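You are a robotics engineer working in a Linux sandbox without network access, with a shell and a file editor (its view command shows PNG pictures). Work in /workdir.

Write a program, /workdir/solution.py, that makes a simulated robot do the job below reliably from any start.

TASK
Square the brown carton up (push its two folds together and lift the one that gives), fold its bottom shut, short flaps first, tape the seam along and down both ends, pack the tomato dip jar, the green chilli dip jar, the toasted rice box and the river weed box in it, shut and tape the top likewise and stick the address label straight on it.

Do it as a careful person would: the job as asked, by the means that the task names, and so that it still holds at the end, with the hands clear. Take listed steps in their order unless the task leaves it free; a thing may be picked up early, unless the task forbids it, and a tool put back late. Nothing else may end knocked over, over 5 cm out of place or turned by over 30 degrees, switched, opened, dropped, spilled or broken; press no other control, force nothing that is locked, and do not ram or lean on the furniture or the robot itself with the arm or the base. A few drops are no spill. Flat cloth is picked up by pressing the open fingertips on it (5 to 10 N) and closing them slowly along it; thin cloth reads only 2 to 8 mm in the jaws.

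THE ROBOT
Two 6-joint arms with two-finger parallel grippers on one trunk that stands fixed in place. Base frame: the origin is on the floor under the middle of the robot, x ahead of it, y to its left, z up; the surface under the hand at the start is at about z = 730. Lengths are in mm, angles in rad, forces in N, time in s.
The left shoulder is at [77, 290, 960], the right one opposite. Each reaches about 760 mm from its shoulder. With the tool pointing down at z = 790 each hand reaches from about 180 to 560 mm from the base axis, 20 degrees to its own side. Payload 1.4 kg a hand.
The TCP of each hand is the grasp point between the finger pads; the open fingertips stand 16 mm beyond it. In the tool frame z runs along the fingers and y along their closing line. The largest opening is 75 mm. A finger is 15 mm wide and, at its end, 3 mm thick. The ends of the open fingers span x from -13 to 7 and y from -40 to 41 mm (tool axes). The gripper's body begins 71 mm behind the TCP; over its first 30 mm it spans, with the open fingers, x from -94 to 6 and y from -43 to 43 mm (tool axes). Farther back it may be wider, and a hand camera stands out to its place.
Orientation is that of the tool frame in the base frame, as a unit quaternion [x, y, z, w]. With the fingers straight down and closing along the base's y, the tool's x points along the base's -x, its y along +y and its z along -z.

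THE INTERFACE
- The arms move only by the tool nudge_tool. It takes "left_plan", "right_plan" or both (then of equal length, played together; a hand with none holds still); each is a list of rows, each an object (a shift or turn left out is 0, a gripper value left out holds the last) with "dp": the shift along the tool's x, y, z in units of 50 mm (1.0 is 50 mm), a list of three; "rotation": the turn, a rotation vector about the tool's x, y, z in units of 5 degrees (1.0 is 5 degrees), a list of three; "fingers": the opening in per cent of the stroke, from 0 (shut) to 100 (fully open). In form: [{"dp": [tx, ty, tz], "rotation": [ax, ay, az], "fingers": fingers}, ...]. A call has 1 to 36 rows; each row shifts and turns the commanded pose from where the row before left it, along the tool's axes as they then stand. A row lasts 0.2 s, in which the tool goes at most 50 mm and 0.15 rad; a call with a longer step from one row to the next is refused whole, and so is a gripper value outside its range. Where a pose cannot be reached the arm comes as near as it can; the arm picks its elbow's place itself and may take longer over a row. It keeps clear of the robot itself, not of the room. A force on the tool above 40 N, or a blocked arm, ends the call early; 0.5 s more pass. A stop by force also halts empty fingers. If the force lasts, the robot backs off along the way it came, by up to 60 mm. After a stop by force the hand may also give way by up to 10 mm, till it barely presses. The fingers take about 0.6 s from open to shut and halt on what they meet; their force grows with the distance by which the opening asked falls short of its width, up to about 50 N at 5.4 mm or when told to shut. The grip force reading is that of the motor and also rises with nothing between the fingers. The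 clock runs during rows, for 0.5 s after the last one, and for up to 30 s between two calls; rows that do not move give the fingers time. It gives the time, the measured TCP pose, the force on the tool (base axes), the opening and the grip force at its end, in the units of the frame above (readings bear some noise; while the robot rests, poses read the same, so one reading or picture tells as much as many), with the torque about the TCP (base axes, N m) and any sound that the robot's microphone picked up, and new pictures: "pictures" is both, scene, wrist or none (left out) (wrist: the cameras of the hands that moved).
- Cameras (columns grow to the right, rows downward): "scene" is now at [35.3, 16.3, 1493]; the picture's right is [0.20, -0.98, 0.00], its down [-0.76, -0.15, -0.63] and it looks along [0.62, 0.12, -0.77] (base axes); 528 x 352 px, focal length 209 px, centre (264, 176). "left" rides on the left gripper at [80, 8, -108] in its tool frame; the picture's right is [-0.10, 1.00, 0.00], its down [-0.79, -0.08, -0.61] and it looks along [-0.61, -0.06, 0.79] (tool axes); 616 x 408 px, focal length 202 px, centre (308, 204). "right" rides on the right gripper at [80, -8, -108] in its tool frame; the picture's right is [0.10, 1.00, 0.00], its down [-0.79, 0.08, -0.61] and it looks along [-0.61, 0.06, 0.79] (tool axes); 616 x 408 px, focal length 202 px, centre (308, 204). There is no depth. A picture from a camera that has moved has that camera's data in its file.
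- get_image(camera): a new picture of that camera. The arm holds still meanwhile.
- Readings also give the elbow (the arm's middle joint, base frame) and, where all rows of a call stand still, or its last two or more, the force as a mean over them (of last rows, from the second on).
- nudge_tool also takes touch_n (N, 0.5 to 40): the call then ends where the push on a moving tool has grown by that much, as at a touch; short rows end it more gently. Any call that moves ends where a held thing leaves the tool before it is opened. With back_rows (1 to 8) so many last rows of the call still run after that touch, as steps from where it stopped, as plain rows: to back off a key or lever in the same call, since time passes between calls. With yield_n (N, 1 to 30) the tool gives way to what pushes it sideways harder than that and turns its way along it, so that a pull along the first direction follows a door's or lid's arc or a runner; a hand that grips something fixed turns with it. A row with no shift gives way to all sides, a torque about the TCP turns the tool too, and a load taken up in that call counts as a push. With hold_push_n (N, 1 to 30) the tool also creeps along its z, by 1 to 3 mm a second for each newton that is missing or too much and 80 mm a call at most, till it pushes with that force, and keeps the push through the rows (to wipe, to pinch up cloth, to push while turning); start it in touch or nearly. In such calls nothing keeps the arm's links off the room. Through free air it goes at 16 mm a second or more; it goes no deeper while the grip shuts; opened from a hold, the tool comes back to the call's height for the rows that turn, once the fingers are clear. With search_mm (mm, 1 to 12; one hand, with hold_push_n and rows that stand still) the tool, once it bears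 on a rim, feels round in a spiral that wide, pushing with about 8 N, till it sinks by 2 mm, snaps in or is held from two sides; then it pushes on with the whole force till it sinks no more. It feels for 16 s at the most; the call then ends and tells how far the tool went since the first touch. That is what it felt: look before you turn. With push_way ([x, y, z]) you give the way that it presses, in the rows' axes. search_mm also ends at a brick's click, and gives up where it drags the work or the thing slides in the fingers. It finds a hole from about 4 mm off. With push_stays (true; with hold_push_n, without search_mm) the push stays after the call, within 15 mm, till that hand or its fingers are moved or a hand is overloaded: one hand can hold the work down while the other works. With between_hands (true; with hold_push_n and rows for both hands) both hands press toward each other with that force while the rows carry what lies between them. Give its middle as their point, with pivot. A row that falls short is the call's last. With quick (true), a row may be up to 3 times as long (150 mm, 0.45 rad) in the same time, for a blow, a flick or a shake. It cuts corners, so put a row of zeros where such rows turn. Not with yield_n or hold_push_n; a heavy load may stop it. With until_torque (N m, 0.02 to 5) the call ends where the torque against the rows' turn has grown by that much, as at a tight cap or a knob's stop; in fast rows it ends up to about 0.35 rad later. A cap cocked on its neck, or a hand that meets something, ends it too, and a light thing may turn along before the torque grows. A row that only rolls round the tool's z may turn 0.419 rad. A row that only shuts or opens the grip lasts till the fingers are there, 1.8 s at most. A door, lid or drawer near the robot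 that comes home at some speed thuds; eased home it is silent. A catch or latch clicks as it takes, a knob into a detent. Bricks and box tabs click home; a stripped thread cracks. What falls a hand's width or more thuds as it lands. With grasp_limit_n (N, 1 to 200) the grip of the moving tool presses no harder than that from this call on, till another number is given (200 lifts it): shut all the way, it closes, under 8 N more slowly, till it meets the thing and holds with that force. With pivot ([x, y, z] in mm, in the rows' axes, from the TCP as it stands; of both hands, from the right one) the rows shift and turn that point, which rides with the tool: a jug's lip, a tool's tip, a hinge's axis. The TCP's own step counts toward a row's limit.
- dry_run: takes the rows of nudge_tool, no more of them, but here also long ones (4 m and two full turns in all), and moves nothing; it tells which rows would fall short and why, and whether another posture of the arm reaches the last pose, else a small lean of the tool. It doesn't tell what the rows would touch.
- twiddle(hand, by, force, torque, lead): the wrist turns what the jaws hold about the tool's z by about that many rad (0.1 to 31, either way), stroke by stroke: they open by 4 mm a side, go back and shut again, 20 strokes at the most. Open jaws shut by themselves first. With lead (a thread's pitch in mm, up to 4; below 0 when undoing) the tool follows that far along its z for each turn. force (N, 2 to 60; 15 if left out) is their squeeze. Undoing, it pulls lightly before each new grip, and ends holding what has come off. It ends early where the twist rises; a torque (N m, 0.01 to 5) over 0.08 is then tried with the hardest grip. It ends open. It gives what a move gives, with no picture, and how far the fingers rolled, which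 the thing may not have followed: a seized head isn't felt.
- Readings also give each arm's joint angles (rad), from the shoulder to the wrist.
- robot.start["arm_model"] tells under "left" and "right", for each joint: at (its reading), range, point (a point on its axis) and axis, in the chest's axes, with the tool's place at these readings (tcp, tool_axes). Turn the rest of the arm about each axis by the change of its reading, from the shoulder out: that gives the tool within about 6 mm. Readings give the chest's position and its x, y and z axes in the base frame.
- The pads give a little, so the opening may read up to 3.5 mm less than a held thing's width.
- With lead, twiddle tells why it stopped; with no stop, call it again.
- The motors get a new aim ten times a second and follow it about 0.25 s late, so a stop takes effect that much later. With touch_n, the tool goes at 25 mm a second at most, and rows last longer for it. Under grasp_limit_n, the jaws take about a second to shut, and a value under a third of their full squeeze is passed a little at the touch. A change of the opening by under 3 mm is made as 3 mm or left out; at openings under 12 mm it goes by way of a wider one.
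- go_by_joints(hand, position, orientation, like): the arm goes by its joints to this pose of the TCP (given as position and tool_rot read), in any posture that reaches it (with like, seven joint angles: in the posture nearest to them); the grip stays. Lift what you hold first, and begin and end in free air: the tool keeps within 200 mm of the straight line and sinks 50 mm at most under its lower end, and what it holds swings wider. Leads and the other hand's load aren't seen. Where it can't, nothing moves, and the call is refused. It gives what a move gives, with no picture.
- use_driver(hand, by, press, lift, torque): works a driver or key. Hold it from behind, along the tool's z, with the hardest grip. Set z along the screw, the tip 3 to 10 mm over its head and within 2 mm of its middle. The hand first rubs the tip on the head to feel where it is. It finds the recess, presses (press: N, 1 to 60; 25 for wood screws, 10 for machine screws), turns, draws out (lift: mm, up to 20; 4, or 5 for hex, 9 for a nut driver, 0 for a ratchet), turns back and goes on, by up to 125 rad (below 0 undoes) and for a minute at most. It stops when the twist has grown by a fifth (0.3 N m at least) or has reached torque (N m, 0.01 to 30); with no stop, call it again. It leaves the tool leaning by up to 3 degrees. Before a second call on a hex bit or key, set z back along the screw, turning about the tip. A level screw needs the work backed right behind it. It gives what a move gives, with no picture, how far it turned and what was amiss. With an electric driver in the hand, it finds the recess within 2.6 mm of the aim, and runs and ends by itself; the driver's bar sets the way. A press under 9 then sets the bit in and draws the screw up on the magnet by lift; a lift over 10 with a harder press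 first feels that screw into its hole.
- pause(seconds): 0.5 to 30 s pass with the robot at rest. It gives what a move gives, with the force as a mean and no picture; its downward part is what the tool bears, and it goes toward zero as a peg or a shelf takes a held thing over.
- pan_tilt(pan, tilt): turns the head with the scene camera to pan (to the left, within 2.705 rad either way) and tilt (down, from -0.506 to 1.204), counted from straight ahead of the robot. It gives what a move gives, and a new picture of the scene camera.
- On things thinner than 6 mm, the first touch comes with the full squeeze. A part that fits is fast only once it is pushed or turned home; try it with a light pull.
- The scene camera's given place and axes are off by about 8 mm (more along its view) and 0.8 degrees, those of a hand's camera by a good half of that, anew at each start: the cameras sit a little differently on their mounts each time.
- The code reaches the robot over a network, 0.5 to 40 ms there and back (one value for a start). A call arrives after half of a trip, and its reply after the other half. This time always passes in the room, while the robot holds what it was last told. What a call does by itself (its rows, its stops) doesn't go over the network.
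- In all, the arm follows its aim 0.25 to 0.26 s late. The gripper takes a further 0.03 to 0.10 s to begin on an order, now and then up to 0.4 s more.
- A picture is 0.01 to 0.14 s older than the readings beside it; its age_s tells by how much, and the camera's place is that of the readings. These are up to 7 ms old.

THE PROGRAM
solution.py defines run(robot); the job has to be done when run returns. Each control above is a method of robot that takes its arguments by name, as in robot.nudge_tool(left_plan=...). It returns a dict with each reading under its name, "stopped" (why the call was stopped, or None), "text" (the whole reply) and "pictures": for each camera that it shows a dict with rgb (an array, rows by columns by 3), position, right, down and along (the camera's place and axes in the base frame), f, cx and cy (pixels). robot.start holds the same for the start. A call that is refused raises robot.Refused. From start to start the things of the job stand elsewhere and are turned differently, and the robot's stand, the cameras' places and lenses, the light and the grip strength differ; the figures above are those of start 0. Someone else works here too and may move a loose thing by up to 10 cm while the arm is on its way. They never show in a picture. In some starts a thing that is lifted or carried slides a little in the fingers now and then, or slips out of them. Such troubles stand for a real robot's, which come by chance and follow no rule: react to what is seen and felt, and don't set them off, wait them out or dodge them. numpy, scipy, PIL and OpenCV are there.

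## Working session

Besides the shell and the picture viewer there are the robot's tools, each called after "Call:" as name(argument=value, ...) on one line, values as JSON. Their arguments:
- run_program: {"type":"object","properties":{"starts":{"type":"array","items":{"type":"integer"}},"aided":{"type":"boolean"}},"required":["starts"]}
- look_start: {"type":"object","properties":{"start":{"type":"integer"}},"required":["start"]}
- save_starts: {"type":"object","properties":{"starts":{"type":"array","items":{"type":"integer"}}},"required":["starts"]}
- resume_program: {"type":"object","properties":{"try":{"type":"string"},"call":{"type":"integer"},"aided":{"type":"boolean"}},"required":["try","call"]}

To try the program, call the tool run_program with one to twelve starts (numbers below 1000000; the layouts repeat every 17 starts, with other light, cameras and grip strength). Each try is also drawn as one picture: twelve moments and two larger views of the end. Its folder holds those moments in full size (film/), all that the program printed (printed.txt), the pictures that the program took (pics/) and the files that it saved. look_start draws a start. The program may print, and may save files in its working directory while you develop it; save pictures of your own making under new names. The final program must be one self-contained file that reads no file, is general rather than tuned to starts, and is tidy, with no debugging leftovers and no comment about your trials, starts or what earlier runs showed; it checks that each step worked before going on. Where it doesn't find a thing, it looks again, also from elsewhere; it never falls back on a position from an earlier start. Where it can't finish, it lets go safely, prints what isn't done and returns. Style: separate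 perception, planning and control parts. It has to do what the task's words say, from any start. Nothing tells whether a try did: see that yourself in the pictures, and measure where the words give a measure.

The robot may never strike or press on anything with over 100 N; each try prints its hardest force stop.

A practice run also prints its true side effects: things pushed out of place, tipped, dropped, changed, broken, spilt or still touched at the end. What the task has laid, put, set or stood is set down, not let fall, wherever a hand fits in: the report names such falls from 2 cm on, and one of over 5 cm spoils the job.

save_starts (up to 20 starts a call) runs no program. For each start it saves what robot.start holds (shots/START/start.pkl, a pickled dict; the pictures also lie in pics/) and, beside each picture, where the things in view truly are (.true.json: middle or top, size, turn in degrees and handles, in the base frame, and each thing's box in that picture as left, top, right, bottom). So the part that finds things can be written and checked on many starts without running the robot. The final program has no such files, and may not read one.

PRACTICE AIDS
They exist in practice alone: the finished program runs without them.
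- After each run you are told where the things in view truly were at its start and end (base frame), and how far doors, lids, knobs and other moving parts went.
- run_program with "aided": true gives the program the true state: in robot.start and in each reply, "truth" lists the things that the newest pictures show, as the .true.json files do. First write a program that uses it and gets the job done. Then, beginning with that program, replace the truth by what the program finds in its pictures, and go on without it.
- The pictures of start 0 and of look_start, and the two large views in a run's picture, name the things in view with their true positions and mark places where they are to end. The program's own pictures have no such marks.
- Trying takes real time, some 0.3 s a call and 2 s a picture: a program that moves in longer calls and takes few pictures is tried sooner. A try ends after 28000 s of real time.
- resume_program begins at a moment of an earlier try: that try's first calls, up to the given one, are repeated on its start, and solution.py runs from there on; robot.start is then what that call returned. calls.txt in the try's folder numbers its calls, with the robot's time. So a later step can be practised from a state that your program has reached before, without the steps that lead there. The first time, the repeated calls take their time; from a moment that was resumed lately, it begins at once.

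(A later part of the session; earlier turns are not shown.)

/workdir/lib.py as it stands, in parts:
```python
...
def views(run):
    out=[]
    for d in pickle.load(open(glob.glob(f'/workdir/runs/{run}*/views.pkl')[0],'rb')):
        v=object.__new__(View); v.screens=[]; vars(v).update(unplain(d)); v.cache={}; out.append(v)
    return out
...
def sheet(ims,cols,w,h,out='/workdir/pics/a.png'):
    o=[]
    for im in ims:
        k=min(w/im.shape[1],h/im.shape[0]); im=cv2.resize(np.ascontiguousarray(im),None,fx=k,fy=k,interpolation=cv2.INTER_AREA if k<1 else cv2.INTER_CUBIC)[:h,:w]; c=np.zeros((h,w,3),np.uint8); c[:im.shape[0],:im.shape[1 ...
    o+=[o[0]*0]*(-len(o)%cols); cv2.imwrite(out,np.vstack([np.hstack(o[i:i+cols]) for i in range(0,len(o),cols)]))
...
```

```bash
cd /workdir && cat > /tmp/v.py <<'E'
from lib import *
V=views('110_start5'); 
ims=[v.rgb[...,::-1] for v in V if v.n in (587,588,592,548)]
V1=views('110_start1'); ims+=[v.rgb[60:300,150:450,::-1] for v in V1 if v.n in (441,)]
sheet(ims,3,500,340)
E
PYTHONPATH=. python /tmp/v.py; grep -n "rice\|toast" runs/110_start5/log.txt | cut -c1-160 | head; cat src/20_perception.py | sed -n 1,215p
```

```text
77:[105] find ['left'] toaste [621.  26. 730.] yaw 73 | moved [-2.  1. -0.] | TRUE [([627.0, 25.0, 750.0], 73.0, 0)]
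93:[122] find ['left'] toaste [645.  45. 730.] yaw 71 | moved [-4. -1. -0.] | TRUE [([654.0, 47.0, 750.0], 72.0, 0)]
641:[704] undone ['pack the green chilli dip jar', 'pack the toasted rice box', 'pack the river weed box', 'fold its top', 'tape its top', 'lay the label on it'


# ======================================================================
# Perception: pictures, silhouettes and calibration
# ======================================================================

# The middle and the half width of each paint, in log(red / green) and log(blue / green).
PAINTS = {"table": (-0.20, -0.15, 0.12, 0.11), "card": (0.24, -0.40, 0.16, 0.27),
          "tape": (0.48, -0.90, 0.19, 0.36), "red": (1.15, -0.12, 0.50, 0.30),
          "green": (-0.65, -0.55, 0.35, 0.24), "yellow": (0.16, -1.10, 0.15, 0.48),
          "teal": (-0.90, 0.00, 0.46, 0.17), "white": (0.00, -0.04, 0.13, 0.16)}


class View:
    """One picture, with the camera's pose (x right, y down, z ahead)."""

    def __init__(self, name, picture):
        self.name, self.rgb = name, np.asarray(picture["rgb"])
        self.f, self.centre = picture["f"], vec(picture["cx"], picture["cy"])
        R = np.array([picture["right"], picture["down"], picture["along"]], float).T
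        self.given = Pose(picture["position"], Rotation.from_matrix(R).as_matrix())
        self.pose, self.q, self.opening = self.given, None, None
        self.cast, self.table_level = np.zeros(2), 135.0
        self.blockers, self.screens = np.zeros((0, 4)), []
        self.cache = {}

    def project(self, points, pose=None):
        local = (pose or self.pose).local(points)
        depth = local[..., 2]
        return local[..., :2] / np.maximum(depth, 8)[..., None] * self.f + self.centre, depth

    def at_height(self, pixels, z):
        flat = (np.asarray(pixels, float) - self.centre) / self.f
        rays = np.concatenate([flat, np.ones_like(flat[..., :1])], -1) @ self.pose.R.T
        return self.pose.p + rays * ((z - self.pose.p[2]) / np.minimum(rays[..., 2:], -1e-3))

    @staticmethod
    def sample(image, pixels, outside=np.nan):
        return map_coordinates(image, [pixels[..., 1] - 0.5, pixels[..., 0] - 0.5], order=1, cval=outside)

    def colours(self):
        if "colours" not in self.cache:
            self.cache["colours"] = cv2.GaussianBlur(self.rgb.astype(np.float32), (0, 0), 0.6)
        return self.cache["colours"]

    def chroma(self):
        logs = np.log(self.colours() + 4)
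        return logs[..., [0, 2]] - logs[..., 1:2] - self.cast

    def likeness(self, *paints):
        """For each pixel, from 0 to 1, how much it looks like one of the paints."""
        for paint in set(paints) - set(self.cache):
            off = (((self.chroma() - PAINTS[paint][:2]) / PAINTS[paint][2:]) ** 2).sum(-1)
            self.cache[paint] = (1 / (1 + off ** 3)).astype(np.float32)
            if paint == "white":
                self.cache[paint] *= np.clip(self.colours()[..., 1] / self.table_level * 3 - 2.2, 0, 1)
        return np.maximum.reduce([self.cache[paint] for paint in paints])

    def balance(self):
        """The camera's colour cast and its brightness, as the green table shows them."""
        chroma, level = self.chroma() - PAINTS["table"][:2], self.colours()[..., 1]
        cast = np.zeros(2)
        for width in (0.13, 0.08, 0.06):
            table = (norm(chroma - cast) < width) & (level > 60)
            if table.sum() < 400:
                return self.cast, self.table_level
            cast = np.median(chroma[table], 0)
        return self.cast + cast, float(np.median(level[table]))

    def sees(self, points, border=4):
        """Whether points lie in the picture with no screen and no part of the robot before them."""
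        pixels, depth = self.project(points)
        free = (depth > 25) & (np.abs(pixels - self.centre) < self.centre - border).all(-1)
        rays, balls = points - self.pose.p, self.blockers[:, :3] - self.pose.p
        free &= self.pose.p[0] + rays[..., 0] * np.clip(
            (self.pose.p[2] - PLATE_TOP) / np.maximum(-rays[..., 2], 1), 0, 1) > PLATE_FRONT + 4
        for screen in self.screens:
            free &= ~screen.hides(self.pose.p, points)
        along = unit(rays) @ balls.T
        aside = np.sqrt(np.maximum((balls ** 2).sum(1) - along ** 2, 0))
        hidden = (aside < self.blockers[:, 3] + 2) & (along > 0) & (along < norm(rays)[..., None] + 5)
        return free & ~hidden[..., norm(balls) > self.blockers[:, 3] + 15].any(-1)

    def share(self, points, *paints):
        """The part of some points that shows a paint, and the part of them that is in sight."""
        seen = self.sees(points)
        values = self.sample(self.likeness(*paints), self.project(points[seen])[0], 0)
        return (float((values > 0.5).mean()) if seen.any() else 0.0), float(seen.mean())


def derivative(function, values, h=1e-4):
    """The derivatives of an array function, one for each value along the first axis."""
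    at = function(values)
    return np.array([(function(values + h * e) - at) / h for e in np.eye(len(values))]).reshape(-1, *at.shape)


class Sighting:
    """The outer silhouette of some convex bodies in one view, and the edges found near it."""

    def __init__(self, view, pose, bodies, paints, reach):
        self.view, self.pose = view, pose
        self.trace(bodies)
        self.pixels, depth = view.project(self.points, pose)
        self.scale = view.f / np.maximum(depth, 25)
        self.shifts, self.found = np.zeros(len(depth)), np.zeros(len(depth), bool)
        self.good = self.found
        if len(depth):
            self.seek(paints, np.clip(reach * np.median(self.scale), 2, 45))

    def trace(self, bodies):
        """Set points along the silhouette; each is a blend of two of the bodies' vertices."""
        vertices = np.vstack(bodies)
        pixels, depth = self.view.project(vertices, self.pose)
        ends, owners = [], []
        for k, first in enumerate(np.cumsum([0] + [len(body) for body in bodies[:-1]])):
            hull = first + cv2.convexHull(np.float32(pixels[first:first + len(bodies[k])]), returnPoints=False)[:, 0]
            ends += zip(hull, np.roll(hull, -1))
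            owners += [k] * len(hull)
        (a, b), owners = np.array(ends).T, np.array(owners)
        length = norm(pixels[b] - pixels[a]) + 1e-9
        normals = (pixels[b] - pixels[a])[:, ::-1] * (1, -1) / length[:, None]
        step = 2.5 if self.view.name == "scene" else 5.0
        counts = np.minimum(length / step + 0.75, 60).astype(int) * (np.minimum(depth[a], depth[b]) > 8)
        edge = np.repeat(np.arange(len(a)), counts)
        part = (np.arange(len(edge)) - np.repeat(np.cumsum(counts) - counts, counts) + 0.5) / counts[edge]
        blend = np.eye(len(vertices))[a[edge]] * (1 - part[:, None]) + np.eye(len(vertices))[b[edge]] * part[:, None]
        points = blend @ vertices
        outside = self.view.project(points, self.pose)[0] + 2.5 * normals[edge]
        beyond = outside @ normals.T - (pixels[a] * normals).sum(1)
        covered = (np.maximum.reduceat(beyond, np.unique(owners, return_index=True)[1], 1) < 1).any(1)
        keep = ~covered & self.view.sees(points)
        self.blend, self.points, self.normals = blend[keep], points[keep], normals[edge][keep]

    def seek(self, paints, reach):
        """Find across the silhouette where the paint ends, then the exact place of that edge."""
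        offsets = np.arange(-round(reach) - 2, round(reach) + 2.1, 0.5)
        line = self.pixels[:, None] + offsets[:, None] * self.normals[:, None]
        profile = self.view.sample(self.view.likeness(*paints), line)
        steps = np.nan_to_num(profile[:, :-8] + profile[:, 2:-6] - profile[:, 6:-2] - profile[:, 8:]) / 2
        best = np.argmax(steps - 0.2 * np.abs(offsets[4:-4]) / reach, 1)
        rows, window = np.arange(len(best))[:, None], best[:, None] + np.arange(9)
        colours = np.stack([self.view.sample(channel, line[rows, window], 0)
                            for channel in np.moveaxis(self.view.colours(), -1, 0)], -1)
        contrast = colours[:, :1] - colours[:, -1:]
        cover = ((colours - colours[:, -1:]) * contrast).sum(-1) / ((contrast ** 2).sum(-1) + 1e-3)
        self.shifts = offsets[best] + 0.5 * (np.clip(cover, -0.2, 1.2).sum(1) - 0.5)
        self.found = steps[rows[:, 0], best] > 0.4

    def gradients(self, pose, points):
        """How each point's picture moves outward as the point moves in the room."""
        local = pose.local(points)
        depth = np.maximum(local[:, 2:], 8)
        along = -(self.normals * local[:, :2]).sum(1, keepdims=True) / depth
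        return np.hstack([self.normals, along]) * self.view.f / depth @ pose.R.T

    def by_camera(self, pose, points):
        """The same for the camera's shift and turn, both in base axes."""
        gradients = self.gradients(pose, points)
        return np.hstack([-gradients, -cross(points - pose.p, gradients)])


def leeway(shift, turn, lift=0.2, tilt=0.1):
    """How far a thing's pose may be off: in mm and degrees, along the table and off it."""
    return vec(shift, shift, lift, *np.radians([tilt, tilt, turn]))


class Fit:
    """A thing, changed till its silhouette lies on the edges in some views.

    The spread tells how far each of its values may be off, and the reach how far (mm)
    edges are sought at first. Each view's camera may give a little, too."""
    VIEW_SPREAD = leeway(1.0, 0.2, 1.0, 0.2)

    def __init__(self, views, thing, spread, reach, view_spread=VIEW_SPREAD):
        count = len(spread)
        prior = np.diag(1 / np.concatenate([spread, *[view_spread] * len(views)]) ** 2)
        x = np.zeros(len(prior))
        for reach in [*np.geomspace(reach, 4, 2 + int(3 * np.log(reach / 4))), 4]:
            bodies = thing.changed(x[:count]).bodies()
            motions = derivative(lambda change: np.vstack(thing.changed(change).bodies()), x[:count])
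            self.sightings, J = [], []
            for i, view in enumerate(views):
                own = slice(count + 6 * i, count + 6 * i + 6)
                sighting = Sighting(view, twisted(view.pose, x[own]), bodies, thing.paints, reach)
                rows = np.zeros((len(sighting.points), len(x)))
                rows[:, :count] = (sighting.blend @ motions * sighting.gradients(
                    sighting.pose, sighting.points)).sum(-1).T
                rows[:, own] = sighting.by_camera(sighting.pose, sighting.points)
                self.sightings.append(sighting)
                J.append(rows)
            x, errors, self.information = self.solve(x, np.vstack(J), prior, reach)
        self.change, self.cameras = x[:count], x[count:].reshape(-1, 6)
        self.thing = thing.changed(self.change)
        for sighting, own in zip(self.sightings, np.split(errors, np.cumsum([len(rows) for rows in J]))):
            sighting.good = sighting.found & (np.abs(own) < 1 + 1.2 * sighting.scale)
        self.count = sum(sighting.good.sum() for sighting in self.sightings)
        self.quality = self.count / (len(errors) + 3)

    def solve(self, x, J, prior, reach):
        shifts, found, scale = (np.concatenate([getattr(sighting, name) for sighting in self.sightings])
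                                for name in ("shifts", "found", "scale"))
        width = 0.4 + scale * reach / 6
        step = np.zeros(len(x))
        for loose in (4, 2, 1, 1):
            weights = found / (1 + ((J @ step - shifts) / (loose * width)) ** 2) ** 1.5 / (2 * width ** 2)
            information = J.T @ (J * weights[:, None]) + prior
            step = np.linalg.solve(information, J.T @ (weights * shifts) - prior @ x)
        return x + step, J @ step - shifts, information

    def doubt(self):
        """How far each value may still be off."""
        return np.sqrt(np.diag(np.linalg.inv(self.information)))[:len(self.change)]


def shut_fingertip(view, guess):Traceback (most recent call last):
  File "/tmp/v.py", line 1, in <module>
    from lib import *
  File "/workdir/lib.py", line 3, in <module>
    exec(''.join(open(f).read() for f in sorted(glob.glob('/workdir/src/*.py')))+open('/workdir/devh.py').read())
    ~~~~^^^^^^^^^^^^^^^^^^^^^^^^^^^^^^^^^^^^^^^^^^^^^^^^^^^^^^^^^^^^^^^^^^^^^^^^^^^^^^^^^^^^^^^^^^^^^^^^^^^^^^^^^
  File "<string>", line 3, in <module>
ModuleNotFoundError: No module named 'cv2'
```

View /workdir/pics/a.png

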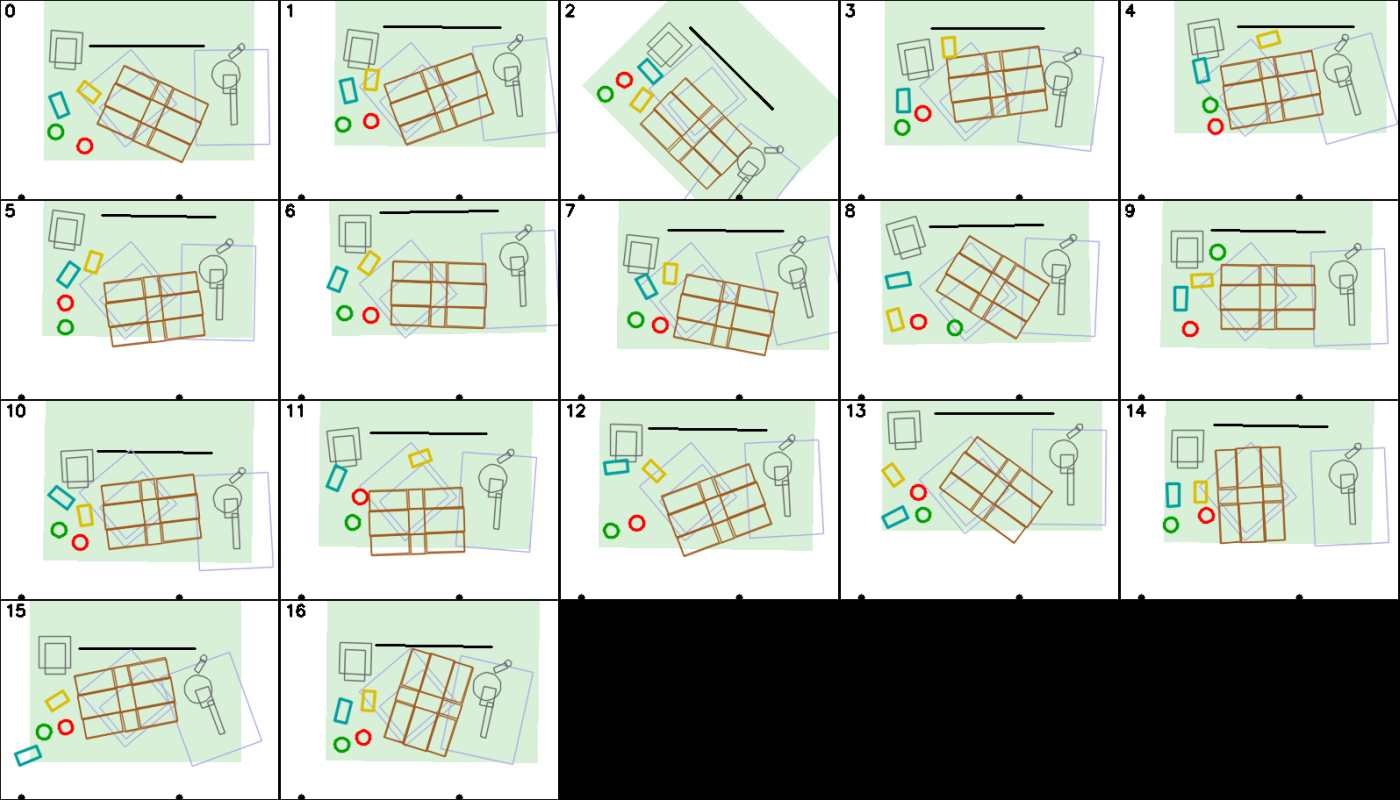

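```bash
cd /workdir && python - < /tmp/v.py
```

```text
(no output)
```

View /workdir/pics/a.png

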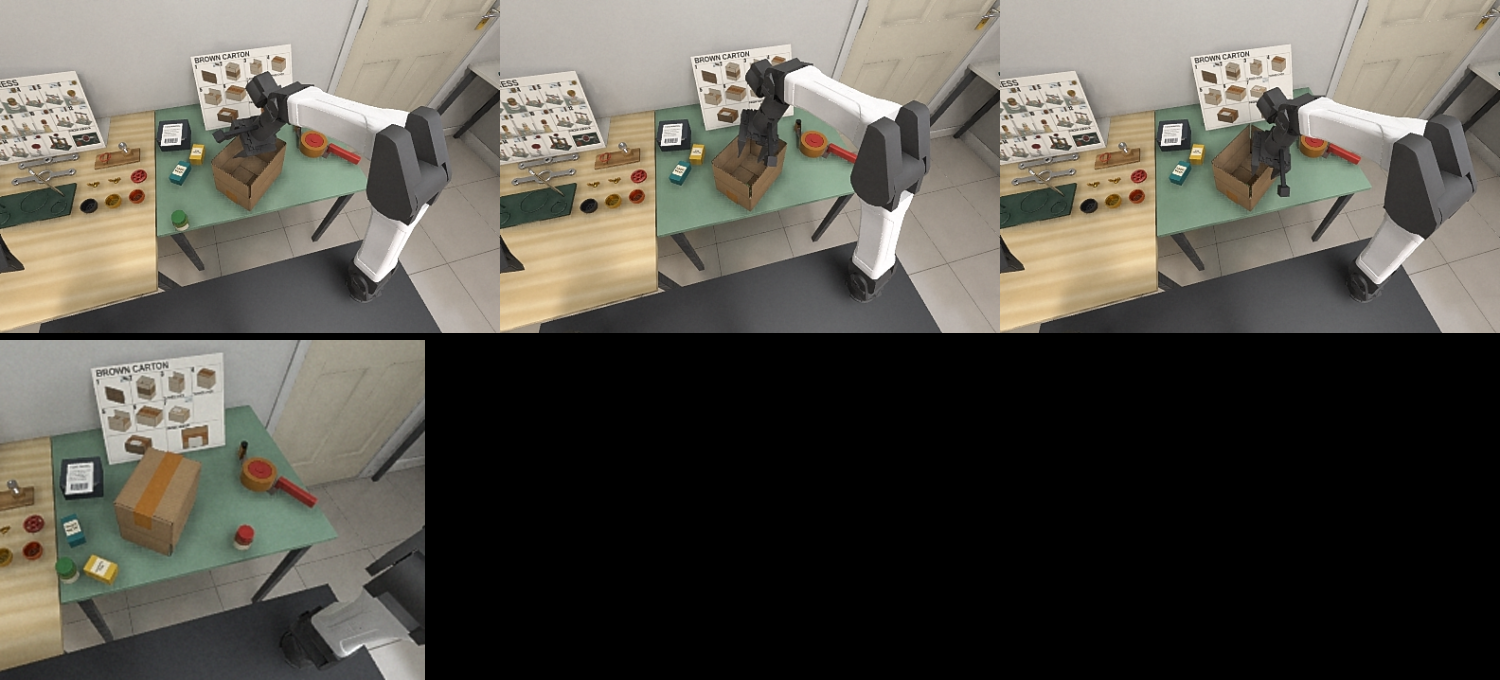

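```bash
cd /workdir && cat src/40_control.py
```

```text
# ======================================================================
# Control
# ======================================================================

class Arm:
    """One arm's state: what it was told, and where it truly is."""

    def __init__(self, name, start):
        self.name = name
        chain = Chain(name, start["arm_model"][name])
        reading = self.reading(start)
        self.model = ArmModel(chain, reading.inverse() * View(name, start["pictures"][name]).given)
        self.read(start)
        self.fingers = 100 * min(1, self.width / 75)
        self.load, self.held, self.holds = (0.0, np.zeros(3)), None, None
        self.forget_command()

    def reading(self, reply):
        rotation = Rotation.from_quat(reply[self.name + "_tool_rot"]).as_matrix()
        return Pose(reply[self.name + "_position"], rotation)

    def read(self, reply):
        chain = self.model.chain
        q = np.array(reply[self.name + "_joint angles"])[chain.JOINTS]
        self.read_pose = self.reading(reply)
        self.q_read = q + np.clip(chain.inverse(self.read_pose)[0] - q, -0.001, 0.001)
        self.force = np.array(reply[self.name + "_ft_force"], float)
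        self.width = reply[self.name + "_grip_width"]

    def forget_command(self):
        """Take the arm's present place for its command."""
        self.command, self.q_command = self.read_pose, self.q_read
        self.q_goal = self.model.true_joints(self.q_read)
        self.lead, self.push = np.zeros(6), np.zeros(3)
        self.trim, self.adrift, self.told_fingers = np.zeros(6), True, None

    def take(self, thing, hold):
        """Note that the hand holds a thing, both being where they are now."""
        hold.pose = thing.pose.inverse() * self.pose
        self.holds, self.held = (thing, hold), thing.balls(self.pose)
        self.load = (thing.WEIGHT, hold.pose.local(thing.BALANCE))

    def unload(self):
        """Note that the held thing's weight rests on something else."""
        self.load, self.trim = (0.0, np.zeros(3)), np.zeros(6)

    @property
    def lost_hold(self):
        return self.holds is not None and abs(self.width - self.holds[0].GIRTH) > 10

    def carrying(self, q):
        """How far the joints must lead to bear what the hand holds."""
        weight, at = self.load
        return self.model.lead(q, weight * Z, at) if weight else 0

    @property
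    def q_flexed(self):
        """The read joints, with the links' flex under the present load."""
        model = self.model
        load = (self.q_command - self.q_read) * model.STIFFNESS
        load -= np.clip(load, -0.04 * model.STIFFNESS ** 0.6, 0.04 * model.STIFFNESS ** 0.6)
        return self.q_read + model.sag(self.q_read) - load * model.FLEX

    @property
    def q(self):
        return self.q_flexed + self.model.calibration[:6]

    @property
    def pose(self):
        return self.model.forward(self.q)

    @property
    def goal(self):
        return self.model.forward(self.q_goal)

    @property
    def busy(self):
        return self.holds is not None or bool(self.push.any())

    @property
    def opening(self):
        """The opening that the fingers have, or will have."""
        return max(self.width, 0.75 * self.fingers)

    def balls(self, poses=None, opening=None):
        """The balls that fill the arm at its goal, or at each of some poses."""
        q = self.q_goal if poses is None else self.model.inverse(Pose.stack(poses))[0]
        return body_balls(self.model, q, self.opening if opening is None else opening, self.held)

    def error(self, at=FINGERTIP):
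        """The force that would bring a point of the tool to its goal."""
        return self.model.stiffness(self.q, at) @ (self.goal(at) - self.pose(at))

    def lead_of(self, push, at):
        """How far the command must lead the tool to exert a force."""
        return norm(np.linalg.solve(self.model.stiffness(self.q, at), push))

    @property
    def lag(self):
        """From where the tool is to where it should be."""
        return self.goal.p - self.pose.p


class Go:
    """A waypoint: a pose or joint angles, the opening in mm, and a force to exert."""

    def __init__(self, to=None, opening=None, push=None, at=FINGERTIP):
        self.to, self.opening, self.push, self.at = to, opening, push, at


class Rig:
    """Moves the arms in true coordinates and takes calibrated pictures."""

    def __init__(self, robot):
        self.robot = robot
        self.left, self.right = Arm("left", robot.start), Arm("right", robot.start)
        self.arms = {"left": self.left, "right": self.right}
        self.calibration = Calibration({name: arm.model for name, arm in self.arms.items()})
        self.balances = {name: View(name, picture).balance() for name, picture in robot.start["pictures"].items()}
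        self.heard = ""

    def call(self, control, **arguments):
        try:
            reply = getattr(self.robot, control)(**arguments)
        except self.robot.Refused as refusal:
            raise Trouble(f"the robot refused a call: {refusal}") from None
        if "left_position" in reply:
            for arm in self.arms.values():
                arm.read(reply)
        self.heard += "".join(line for line in reply["text"].splitlines() if line.startswith("heard"))
        return reply

    def look(self, camera):
        view = View(camera, self.call("get_image", camera=camera)["pictures"][camera])
        if camera in self.arms:
            view.q, view.opening = self.arms[camera].q_flexed, self.arms[camera].width
        view.pose = self.calibration.camera(view)
        view.cast, view.table_level = self.balances[camera]
        view.blockers = np.vstack([np.column_stack(body_balls(arm.model, arm.q, arm.width, arm.held))
                                   for arm in self.arms.values()])
        return view

    def move(self, left=None, right=None, speed=150, spin=0.6, rest=0, **options):
        """Lead one or both arms through waypoints together."""
        ways = {arm: way if isinstance(way, list) else [way]
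                for arm, way in ((self.left, left), (self.right, right)) if way is not None}
        steps = {arm: [(arm.q_goal, arm.lead, arm.fingers)] for arm in ways}
        for i in range(max(map(len, ways.values()))):
            legs = {arm: way[i] if i < len(way) else Go() for arm, way in ways.items()}
            legs = {arm: leg if isinstance(leg, Go) else Go(leg) for arm, leg in legs.items()}
            count = max(self.rows_needed(arm, steps[arm][-1], leg, speed / 5, spin / 5)
                        for arm, leg in legs.items())
            for arm, leg in legs.items():
                steps[arm] += self.interpolate(arm, steps[arm][-1], leg, count)
                arm.push = arm.push if leg.push is None else leg.push
        steps = {arm: rows[1:] + rows[-1:] * rest for arm, rows in steps.items()}
        for first in range(0, len(next(iter(steps.values()))), 36):
            self.play({arm: rows[first:first + 36] for arm, rows in steps.items()}, options)

    @staticmethod
    def lead_for(arm, q, leg, lead):
        if leg.push is None:
            return lead
        lead = arm.model.lead(q, leg.push, leg.at)
        return lead / np.maximum(1, arm.model.strain(lead))

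    @staticmethod
    def joints_along(arm, q, leg, parts):
        if leg.to is None:
            return np.tile(q, (len(parts), 1))
        if isinstance(leg.to, np.ndarray):
            return q + (leg.to - q) * parts[:, None]
        joints, margin = arm.model.inverse(arm.model.forward(q).towards(leg.to, parts))
        if margin[parts > 0].min() < -0.08:
            raise Trouble(f"the {arm.name} hand cannot reach a place")
        return joints

    def rows_needed(self, arm, before, leg, shift, angle):
        q, lead, _ = before
        parts = np.linspace(0, 1, 9)
        joints = self.joints_along(arm, q, leg, parts)
        joints = joints + lead + (self.lead_for(arm, joints, leg, lead) - lead) * parts[:, None]
        poses = arm.model.forward(joints)
        length, turned = 8 * np.max(poses[:-1].gap(poses[1:]), 1)
        swing = 8 * np.abs(np.diff(joints, axis=0)).max()
        return max(1, int(np.ceil(max(length / shift, turned / angle, swing / 0.25) - 1e-6)))

    def interpolate(self, arm, before, leg, count):
        q, lead, fingers = before
        if leg.opening is not None:
            fingers = float(np.clip(leg.opening / 0.75, 0, 100))
        parts = np.arange(1, count + 1) / count
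        joints = self.joints_along(arm, q, leg, parts)
        leads = lead + (self.lead_for(arm, joints, leg, lead) - lead) * parts[:, None]
        return [(q, lead, fingers) for q, lead in zip(joints, leads)]

    def play(self, steps, options):
        plans, ends = {}, {}
        for arm, rows in steps.items():
            plan, command, fingers, chain = [], arm.command, arm.told_fingers, arm.model.chain
            for q, lead, opening in rows:
                q_command = np.clip(arm.model.read_joints(q) + lead + arm.carrying(q) + arm.trim,
                                    chain.low + 0.003, chain.high - 0.003)
                pose = chain.forward(q_command)
                length, angle = command.gap(pose)
                pose = command.towards(pose, min(1, 49 / (length + 1e-6), 0.148 / (angle + 1e-6)))
                step = command.inverse() * pose
                plan.append({"dp": (step.p / 50).tolist(),
                             "rotation": (np.degrees(log_rot(step.R)) / 5).tolist()})
                if opening != fingers:
                    plan[-1]["fingers"] = fingers = opening
                command = pose
            plans[arm.name + "_plan"], ends[arm] = plan, (command, q_command, *rows[-1])
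        reply = self.call("nudge_tool", **plans, **options)
        stopped = reply["stopped"] or ("out of reach" if "out of reach" in reply["text"] else None)
        for arm, end in ends.items():
            arm.command, arm.q_command, arm.q_goal, arm.lead, arm.fingers = end
            arm.told_fingers = arm.fingers
            if stopped:
                arm.forget_command()
        if stopped:
            raise Trouble(f"a move ended early: {stopped}")

    def anchor(self, arm):
        """In free air, give the command as an absolute pose: stops and limits make it drift."""
        arm.trim, arm.adrift = np.zeros(6), False
        arm.q_command = arm.model.read_joints(arm.q_goal) + arm.carrying(arm.q_goal)
        arm.command = arm.model.chain.forward(arm.q_command)
        reply = self.call("go_by_joints", hand=arm.name, position=arm.command.p.tolist(),
                          orientation=Rotation.from_matrix(arm.command.R).as_quat().tolist(),
                          like=np.insert(arm.q_command, 2, 0).tolist())
        if reply["stopped"]:
            arm.forget_command()
            raise Trouble(f"a move ended early: {reply['stopped']}")

    def settle(self, *arms, within=1.0, tries=3):
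        """In free air, make up for friction and load till the tools are at their goals."""
        for _ in range(tries):
            late = [arm for arm in arms if np.linalg.norm(arm.lag) > within]
            if not late:
                return
            for arm in late:
                arm.trim = np.clip(arm.trim + 0.9 * (arm.q_goal - arm.q), -0.2, 0.2)
            self.move(**{arm.name: Go() for arm in late})

    def bear(self, speed=120, **legs):
        """Move tools that rest on something and change their forces, in steps that the robot allows."""
        arms = {self.arms[name]: leg for name, leg in legs.items()}
        before = {arm: (arm.goal, arm.push) for arm in arms}
        steps = max(arm.lead_of(leg.push - arm.push, leg.at) / (26 if arm.lead_of(leg.push, leg.at) < 70 else 13)
                    for arm, leg in arms.items())
        for part in np.linspace(0, 1, 2 + int(steps))[1:]:
            self.move(speed=speed, **{arm.name: Go(arms[arm].to and pose.towards(arms[arm].to, part), arms[arm].opening,
                                                   push + (arms[arm].push - push) * part, arms[arm].at)
                                      for arm, (pose, push) in before.items()})

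    def grip(self, arm, opening, **options):
        self.move(**{arm.name: Go(opening=opening)}, rest=1, **options)
```

```bash
cd /workdir && sed -n '/^class Thing/,$p' src/10_geometry.py; cat src/25_finding.py
```

```text
class Thing:
    """A rigid thing: the solids that fill it, and those (marks) that show its paints."""
    PRINT, SQUEEZE, GIRTH = 0.0, 200.0, 45.0
    WEIGHT, BALANCE = 0.0, np.zeros(3)
    SLIP = vec(6, 0.5, 6, *np.radians([0.5, 5, 0.5]))

    def __init__(self, name, shape, paints=(), marks=None, turns=range(0, 180, 15)):
        self.name, self.shape, self.paints, self.turns = name, shape, paints, turns
        self.marks, self.pose = marks or shape, on_table(0, 0, 0)

    def at(self, pose):
        other = copy.copy(self)
        other.pose = pose
        return other

    def changed(self, change):
        return self.at(twisted(self.pose, change))

    def bodies(self):
        return [self.pose(mark.vertices()) for mark in self.marks]

    def solids(self):
        return [solid.placed(self.pose) for solid in self.shape]

    def balls(self, frame):
        """Balls that stand in for the thing, in the frame of the hand that carries it."""
        return np.vstack([solid.placed(frame.inverse()).balls(24) for solid in self.solids()])

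    def gap(self, solids, poses=None):
        """How far the thing is from some solids, or would be at each of some poses."""
        balls = np.vstack([solid.balls(36) for solid in self.shape])
        poses = self.pose if poses is None else poses[:, None]
        return (distance(solids, poses(balls[:, :3])) - balls[:, 3]).min(-1) - 5


class Gripped(Thing):
    """A thing in a hand. It shifts and turns along the tool's axes."""

    def __init__(self, thing, grip, tool):
        super().__init__(thing.name, thing.shape, thing.paints, thing.marks)
        self.pose, self.tool = tool * grip.inverse(), tool

    def changed(self, change):
        return self.at(self.tool * twisted(Pose(), change) * self.tool.inverse() * self.pose)


class Jar(Thing):
    def __init__(self, name, paint):
        super().__init__(name, [Solid(Pose((0, 0, 33)), (52, 52, 66), True)], [paint],
                         [Solid(Pose((0, 0, 58.5)), (43.5, 43.5, 15), True)], turns=[0])


class Packet(Thing):
    """A small box. A white print, so many mm long, parts its paint."""
    PRINT, SQUEEZE, GIRTH = 50.0, 12.0, 42.0

    def __init__(self, name, paint, size):
        middle = Pose((0, 0, size[2] / 2))
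        super().__init__(name, [Solid(middle, size)], [paint, "white"], [Solid(middle, vec(*size) - (1, 1.5, 1))])


GOODS = [Jar("tomato dip jar", "red"), Jar("green chilli dip jar", "green"),
         Packet("toasted rice box", "yellow", (45, 75, 40)), Packet("river weed box", "teal", (45, 85, 35))]


class Label(Thing):
    """The address label. Its y runs along it, away from the end that overhangs the feeder."""
    WIDTH, LENGTH, FEEDER_TOP = 76.0, 114.0, 75.0
    GIRTH, GRIPPED, DROOP = 0.0, vec(0, -41, 0), 15.0
    SLIP = vec(6, 2, 6, *np.radians([6, 5, 2]))

    def __init__(self):
        super().__init__("address label", [Solid(Pose(), (self.WIDTH + 1, self.LENGTH + 1, 0.2))], ["white"])
        self.pose = on_table(0, 0, 0, self.FEEDER_TOP)

    def drooping(self, tool):
        """The label as it hangs from the fingers of a tool that has pulled it off the feeder."""
        tilt = np.degrees(np.arcsin(-tool.R[2, 2])) + self.DROOP
        return self.at(Pose(tool(FINGERTIP), rz(heading(self.pose.R[:, 0])) @ rx(-tilt)) * Pose(-self.GRIPPED))

    def feeder(self):
        return Thing("label feeder", [block((-60, 60), (-34, 84), (-self.FEEDER_TOP, 0))]).at(self.pose)


class Gun(Thing):
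    """The tape gun. Its frame is under its middle as it lies, x toward its head."""
    ROLLER, ROLLER_RADIUS = vec(141, -50, 29), 12.0
    GIRTH, WEIGHT, BALANCE = 22.0, 4.3, vec(30, -5, 25)
    ROLL, HANDLE = vec(38, 10, 29), vec(-86.5, -17, 29)

    def __init__(self):
        shape = [Solid(Pose(self.ROLL), (105, 105, 56), True), Solid(Pose(self.HANDLE), (134, 22, 36)),
                 Solid(Pose(self.ROLLER), (24, 24, 56), True), Solid(Pose((118, -26, 29), rz(-55)), (50, 20, 56)),
                 Solid(Pose((0, -3, 3)), (70, 50, 6))]
        marks = [Solid(Pose(self.ROLL + (0, 0, 25)), (73, 73, 1), True), Solid(Pose(self.HANDLE), (127.5, 17.5, 29.5))]
        super().__init__("tape gun", shape, ["red"], marks, turns=range(0, 360, 8))


class Carton(Thing):
    """The carton. Its frame lies in the middle of the squared walls: x runs from the
    left wall to the right, y from the bottom to the top, z from front to back."""
    LENGTH, WIDTH, CARD, FLAP = 210.0, 150.0, 3.5, 75.0
    HINGE = {"front": 48.0, "right": 44.5, "back": 48.0, "left": 44.5}
    ENDS = {"bottom": -1, "top": 1}
    HALF = vec(LENGTH / 2 + CARD, 48 + CARD / 2, WIDTH / 2 + CARD)
    FLAT, WEIGHT, GIRTH = 2.1, 1.0, 3.0
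    taped = ()

    def __init__(self, pose=on_table(0, 0, 0, HALF[2] + 2.2), shear=FLAT):
        self.name, self.paints, self.turns = "carton", ["card", "tape"], range(0, 180, 6)
        self.pose, self.shear = pose, shear
        self.flaps = {(wall, end): 0.0 for wall in self.HINGE for end in self.ENDS}

    def folded(self, flaps=(), shear=None):
        other = copy.copy(self)
        other.flaps, other.shear = {**self.flaps, **dict(flaps)}, self.shear if shear is None else shear
        return other

    def changed(self, change):
        """After the pose, a change may go on with the shear and the eight flaps."""
        other = super().changed(change)
        if len(change) == 6:
            return other
        return other.folded({key: angle + step for (key, angle), step in zip(self.flaps.items(), change[7:])
                             if key[1] not in self.taped}, self.shear + change[6] * (not self.taped))

    def sealed(self, end):
        other = self.folded({(wall, end): 90 for wall in self.HINGE}, 90)
        other.taped = (*self.taped, end)
        return other

    def corners(self):
        """The four upright creases: front left, front right, back right, back left."""
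        a, b = vec(-self.LENGTH / 2, 0, -self.WIDTH / 2), vec(self.LENGTH / 2, 0, -self.WIDTH / 2)
        side = self.WIDTH * vec(cos(self.shear), 0, sin(self.shear))
        return [a, b, b + side, a + side]

    def wall(self, name):
        """A wall's frame in the carton's: x along it, y up it, z inward. Also its length."""
        corners, i = self.corners(), list(self.HINGE).index(name)
        a, b = corners[i], corners[(i + 1) % 4]
        R = ry(-(0, self.shear, 180, self.shear + 180)[i])
        return Pose((a + b) / 2 - R[:, 2] * self.CARD / 2, R), norm(b - a)

    def hinge(self, name, end, angle=None):
        sign = self.ENDS[end]
        angle = self.flaps[name, end] if angle is None else angle
        return Pose((0, sign * self.HINGE[name], 0), np.diag([sign, sign, 1.0]) @ rx(angle))

    def flap(self, name, end, angle=None):
        """A flap's frame in the room: at its hinge, y out along it, z to its inner face."""
        return self.pose * self.wall(name)[0] * self.hinge(name, end, angle)

    def panels(self):
        """The twelve boards as solids in the carton's frame."""
        panels = {}
        for name, hinge in self.HINGE.items():
            frame, length = self.wall(name)
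            panels[name, "wall"] = Solid(frame, (length, 2 * hinge, self.CARD))
            for end in self.ENDS:
                panels[name, end] = Solid(frame * self.hinge(name, end) * Pose((0, self.FLAP / 2, 0)),
                                          (length - 2 * self.CARD, self.FLAP, self.CARD))
        return panels

    LOOSE = np.concatenate([[10, 10, 2], np.radians([1.5, 1.5, 6]), [6], [6] * 8])

    def standing(self, place, end):
        """Its pose on a place with that end up: the bottom while all is open, or the top once the bottom is shut."""
        height = self.HINGE["front"] + self.FLAP + 0.5 if end == "bottom" else self.HALF[1]
        return place * Pose(height * Z, rx(90 * self.ENDS[end]))

    def seam(self, end):
        """The frame on the middle of the shut upper end: x runs along the seam to the left, z up."""
        return Pose(self.pose((0, self.ENDS[end] * self.HALF[1], 0)), axes(Z, -self.pose.R[:, 0]))

    def floor(self):
        """The frame on the middle of the upright carton's floor: x runs along it to the right, z up."""
        return on_table(*self.pose.p[:2], heading(self.pose.R[:, 0]), 2 * self.CARD)

    def contains(self, good):
        return bool((np.abs(self.floor().local(good.pose.p)[:2]) < self.HALF[::2] - 10).all())

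    def tumbled(self):
        """The ways in which the squared carton may rest after it has rolled over its long edges."""
        place = on_table(*self.pose.p[:2], heading(self.pose.R[:, 0]))
        ends = [self.HALF[1] if self.flaps["front", end] > 45 else 123.5 for end in self.ENDS]
        return [self.at(place * Pose(height * Z, rx(angle)))
                for angle, height in ((0, self.HALF[2]), (90, ends[0]), (180, self.HALF[2]), (-90, ends[1]))]

    @staticmethod
    def long_walls(end):
        """The near and the far wall of the carton at the work place, with that end up."""
        return ("front", "back")[::-Carton.ENDS[end]]

    @staticmethod
    def rest_after(angle):
        """The angle that a flap springs back to after it was bent."""
        return 0.6 * np.sign(angle) * max(0, abs(angle) - 10)

    @staticmethod
    def bending_force(angle, rest):
        """The force near a short flap's edge that bends it from its rest to an angle."""
        return 0.4 + 0.1 * min(angle - rest, 0.4 * angle + 6, 47)

    def pushed_to(self, name, end, tool):
        """The angle to which the shut fingers at a pose have pushed a flap."""
        _, out, inward = self.flap(name, end, 0).local(tool(FINGER)).T
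        reach = np.hypot(out, inward)
        angles = np.degrees(np.arctan2(inward, out) + self.CARD / 2 / reach)
        return wrap(angles[reach <= max(self.FLAP, reach.min() + 1)] - 90).max() + 90

    def gripped_at(self, name, end, tool):
        """The angle of a flap that lies between the pads of a tool."""
        _, out, inward = self.flap(name, end, 0).R.T @ tool.R[:, 1]
        return (np.degrees(np.arctan2(-out, inward)) + 60) % 180 - 60

    def outline(self):
        """Points round the flat carton, in its frame."""
        x, y = grid(np.linspace(-105, 255, 9), np.linspace(-123, 123, 7))
        return np.column_stack([x, y, 0 * x + 6 - self.HALF[2]])[(np.abs(x - 75) > 179) | (np.abs(y) > 122)]

    @property
    def shape(self):
        return list(self.panels().values())

    marks = shape


# ======================================================================
# Perception: finding the table and the things on it
# ======================================================================

class Table:
    """The green table and what bounds it. Its x points to the wall, its y to the left."""

    def __init__(self, view):
        x, y = np.meshgrid(np.arange(0, 1250, 4.0), np.arange(-1000, 700, 4.0), indexing="ij")
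        points = np.stack([x, y, 0 * x + TABLE], -1)
        pixels = view.project(points)[0]
        green, white = (view.sample(view.likeness(paint), pixels, 0) > 0.5 for paint in ("table", "white"))
        green = cv2.morphologyEx(green.astype(np.uint8), cv2.MORPH_OPEN, np.ones((3, 3)))
        labels = cv2.connectedComponents(cv2.dilate(green, np.ones((7, 7))))[1] * green
        if not green.any():
            raise Trouble("the table is not in sight")
        top = points[labels == np.argmax(np.bincount(labels[labels > 0])), :2]
        middle, size, angle = cv2.minAreaRect(np.float32(top))
        yaw = wrap(angle + 90 * (size[0] > size[1]), 180)
        self.pose, self.half = on_table(*middle, yaw), vec(min(size), max(size)) / 2
        if not (200 < self.half[0] and self.half[1] < 600):
            raise Trouble("the table is not wholly in sight")
        self.leaflet = self.find_leaflet(self.pose.local(points), white)

    def find_leaflet(self, local, white):
        """The pose of the foot of the instruction sheet that leans at the back, and its width."""
        white = white & (np.abs(local[..., :2]) < self.half - 10).all(-1)
        labels = cv2.connectedComponents(cv2.morphologyEx(white.astype(np.uint8), cv2.MORPH_CLOSE, np.ones((3, 3))))[1]
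        blobs = [local[labels == k] for k in range(1, labels.max() + 1)]
        sheet = max(blobs, key=lambda blob: np.ptp(blob[:, 1]), default=np.zeros((1, 3)))
        if np.ptp(sheet[:, 1]) < 250:
            return self.pose * Pose((self.half[0] - 200, 0, 0)), 2 * self.half[1]
        front = np.percentile(sheet[:, 0], 1)
        foot = sheet[sheet[:, 0] < front + 35, 1]
        return self.pose * Pose((front, (foot.min() + foot.max()) / 2, 0)), np.ptp(foot)

    def inset(self, points):
        """How far points lie within the table's edges."""
        return (self.half - np.abs(self.pose.local(points)[..., :2])).min(-1)

    def in_use(self, point):
        """Whether a point lies over the table and not behind the leaflet's foot."""
        local, span = self.leaflet[0].local(point), self.leaflet[1]
        return self.inset(point) > -15 and (local[0] < 30 or abs(local[1]) > span / 2)

    def solids(self):
        """The wall, the leaflet, and room for whatever stands on the table to the left."""
        (depth, width), (foot, span) = self.half, self.leaflet
        return [Solid(self.pose * Pose((depth + 100, 0, 300)), (200, 2400, 800)),
                Solid(foot * Pose(vec(0, 0, 0), ry(26)) * Pose((30, 0, 150)), (64, span + 10, 304)),
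                Solid(self.pose * Pose((0, width + 335, 0)), (2 * depth, 600, 80)),
                Solid(self.pose * Pose((130, width + 580, 0)), (2 * depth - 200, 600, 440))]


def silhouette(view, bodies):
    mask = np.zeros(view.rgb.shape[:2], np.uint8)
    for body in bodies:
        hull = cv2.convexHull(np.int32(np.clip(16 * (view.project(body)[0] - 0.5), -1e6, 1e6)))
        cv2.fillConvexPoly(mask, hull, 1, shift=4)
    return mask > 0


def patches(view, paint, gap):
    """The convex outlines of a paint's patches; parts that are under gap pixels apart count as one."""
    painted = cv2.morphologyEx(np.uint8(view.likeness(paint) > 0.5), cv2.MORPH_OPEN, np.ones((2, 2)), anchor=(0, 0))
    labels = cv2.connectedComponents(cv2.dilate(painted, np.ones((gap, gap))))[1]
    return [cv2.convexHull(cv2.findNonZero(np.uint8(labels[window] == k) & painted[window])
                           + (window[1].start, window[0].start))
            for k, window in enumerate(find_objects(labels), 1)]


def search(view, thing, allowed, turns=None):
    """Seek a thing anywhere on the table, resting as it did. Returns the best fit, or None."""
    bodies = thing.bodies()
    anchor = (np.vstack(bodies) if isinstance(thing, Carton) else bodies[0]).mean(0)
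    area = cv2.contourArea(cv2.convexHull(np.float32(np.vstack(bodies)[:, :2])))
    labels, places, guesses = np.zeros(view.rgb.shape[:2], np.int32), [], []
    for outline in patches(view, thing.paints[0], 1 + int(thing.PRINT * view.f / (view.pose.p[2] - anchor[2] + 60))):
        moments = cv2.moments(outline)
        if moments["m00"] > 10:
            place = view.at_height(vec(moments["m10"], moments["m01"]) / moments["m00"] + 0.5, anchor[2])
            if 0.12 < moments["m00"] * (norm(place - view.pose.p) / view.f) ** 2 / area < 8 and allowed(place):
                places.append(place)
                cv2.fillConvexPoly(labels, outline, len(places))
    sizes = np.bincount(labels.ravel())
    for place in places:
        for turn in thing.turns if turns is None else turns:
            mask = silhouette(view, [(body - anchor) @ rz(turn).T + place for body in bodies])
            touched = np.unique(labels[mask])
            overlap = (mask & (labels > 0)).sum() / (mask.sum() + sizes[touched[touched > 0]].sum() + 1)
            guesses.append((overlap, thing.pose.turned(rz(turn), anchor).moved(place - anchor)))
    guesses.sort(key=lambda guess: -guess[0])
    fits = [Fit([view], thing.at(pose), leeway(15, 12), 30 if area > 2e4 else 14)
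            for overlap, pose in guesses[:4] if overlap > max(0.15, 0.7 * guesses[0][0])]
    fits = [fit for fit in fits if fit.quality > 0.45 and fit.count > 7 and allowed(fit.thing.pose.p)]
    return max(fits, key=lambda fit: fit.quality, default=None)


def right_way_round(view, carton):
    """The flat carton, turned so that the slits between its flaps lie where they are seen."""
    def darkness(guess):
        x, y = np.meshgrid(np.arange(33, 58, 2.0), [-110, -95, -80, -65, 65, 80, 95, 110])
        points = guess.pose(np.stack([x, y, 0 * x + 10 - Carton.HALF[2]], -1))
        level = view.sample(view.colours()[..., 0], view.project(points)[0])
        return np.nanmedian(1 - level.min(1) / level.max(1))
    other = carton.at(carton.pose.turned(rz(180), carton.pose((Carton.WIDTH / 2, 0, 0))))
    return max((carton, other), key=darkness)


class World:
    """What is known of the room: the table, the things by their names, and the goods on the carton's floor."""
    TOP = Thing("table", [block((100, 1600), (-1200, 1200), (-200, 0))])

    def __init__(self):
        self.table, self.things, self.packed = None, {"table": self.TOP}, []

    def __getitem__(self, name):
        return self.things[name]

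    def put(self, thing):
        self.things[thing.name] = thing
        return thing

    def pack(self, good):
        del self.things[good.name]
        self.packed.append(good.at(self["carton"].floor().inverse() * good.pose))

    def set_table(self, table):
        self.table = table
        self.put(Thing("surroundings", table.solids()).at(Pose()))

    def solids(self, *without):
        return [solid for name, thing in self.things.items() if name not in without for solid in thing.solids()]

    def goods(self):
        """The goods that are still on the table."""
        return [self.things[good.name] for good in GOODS if good.name in self.things]
```

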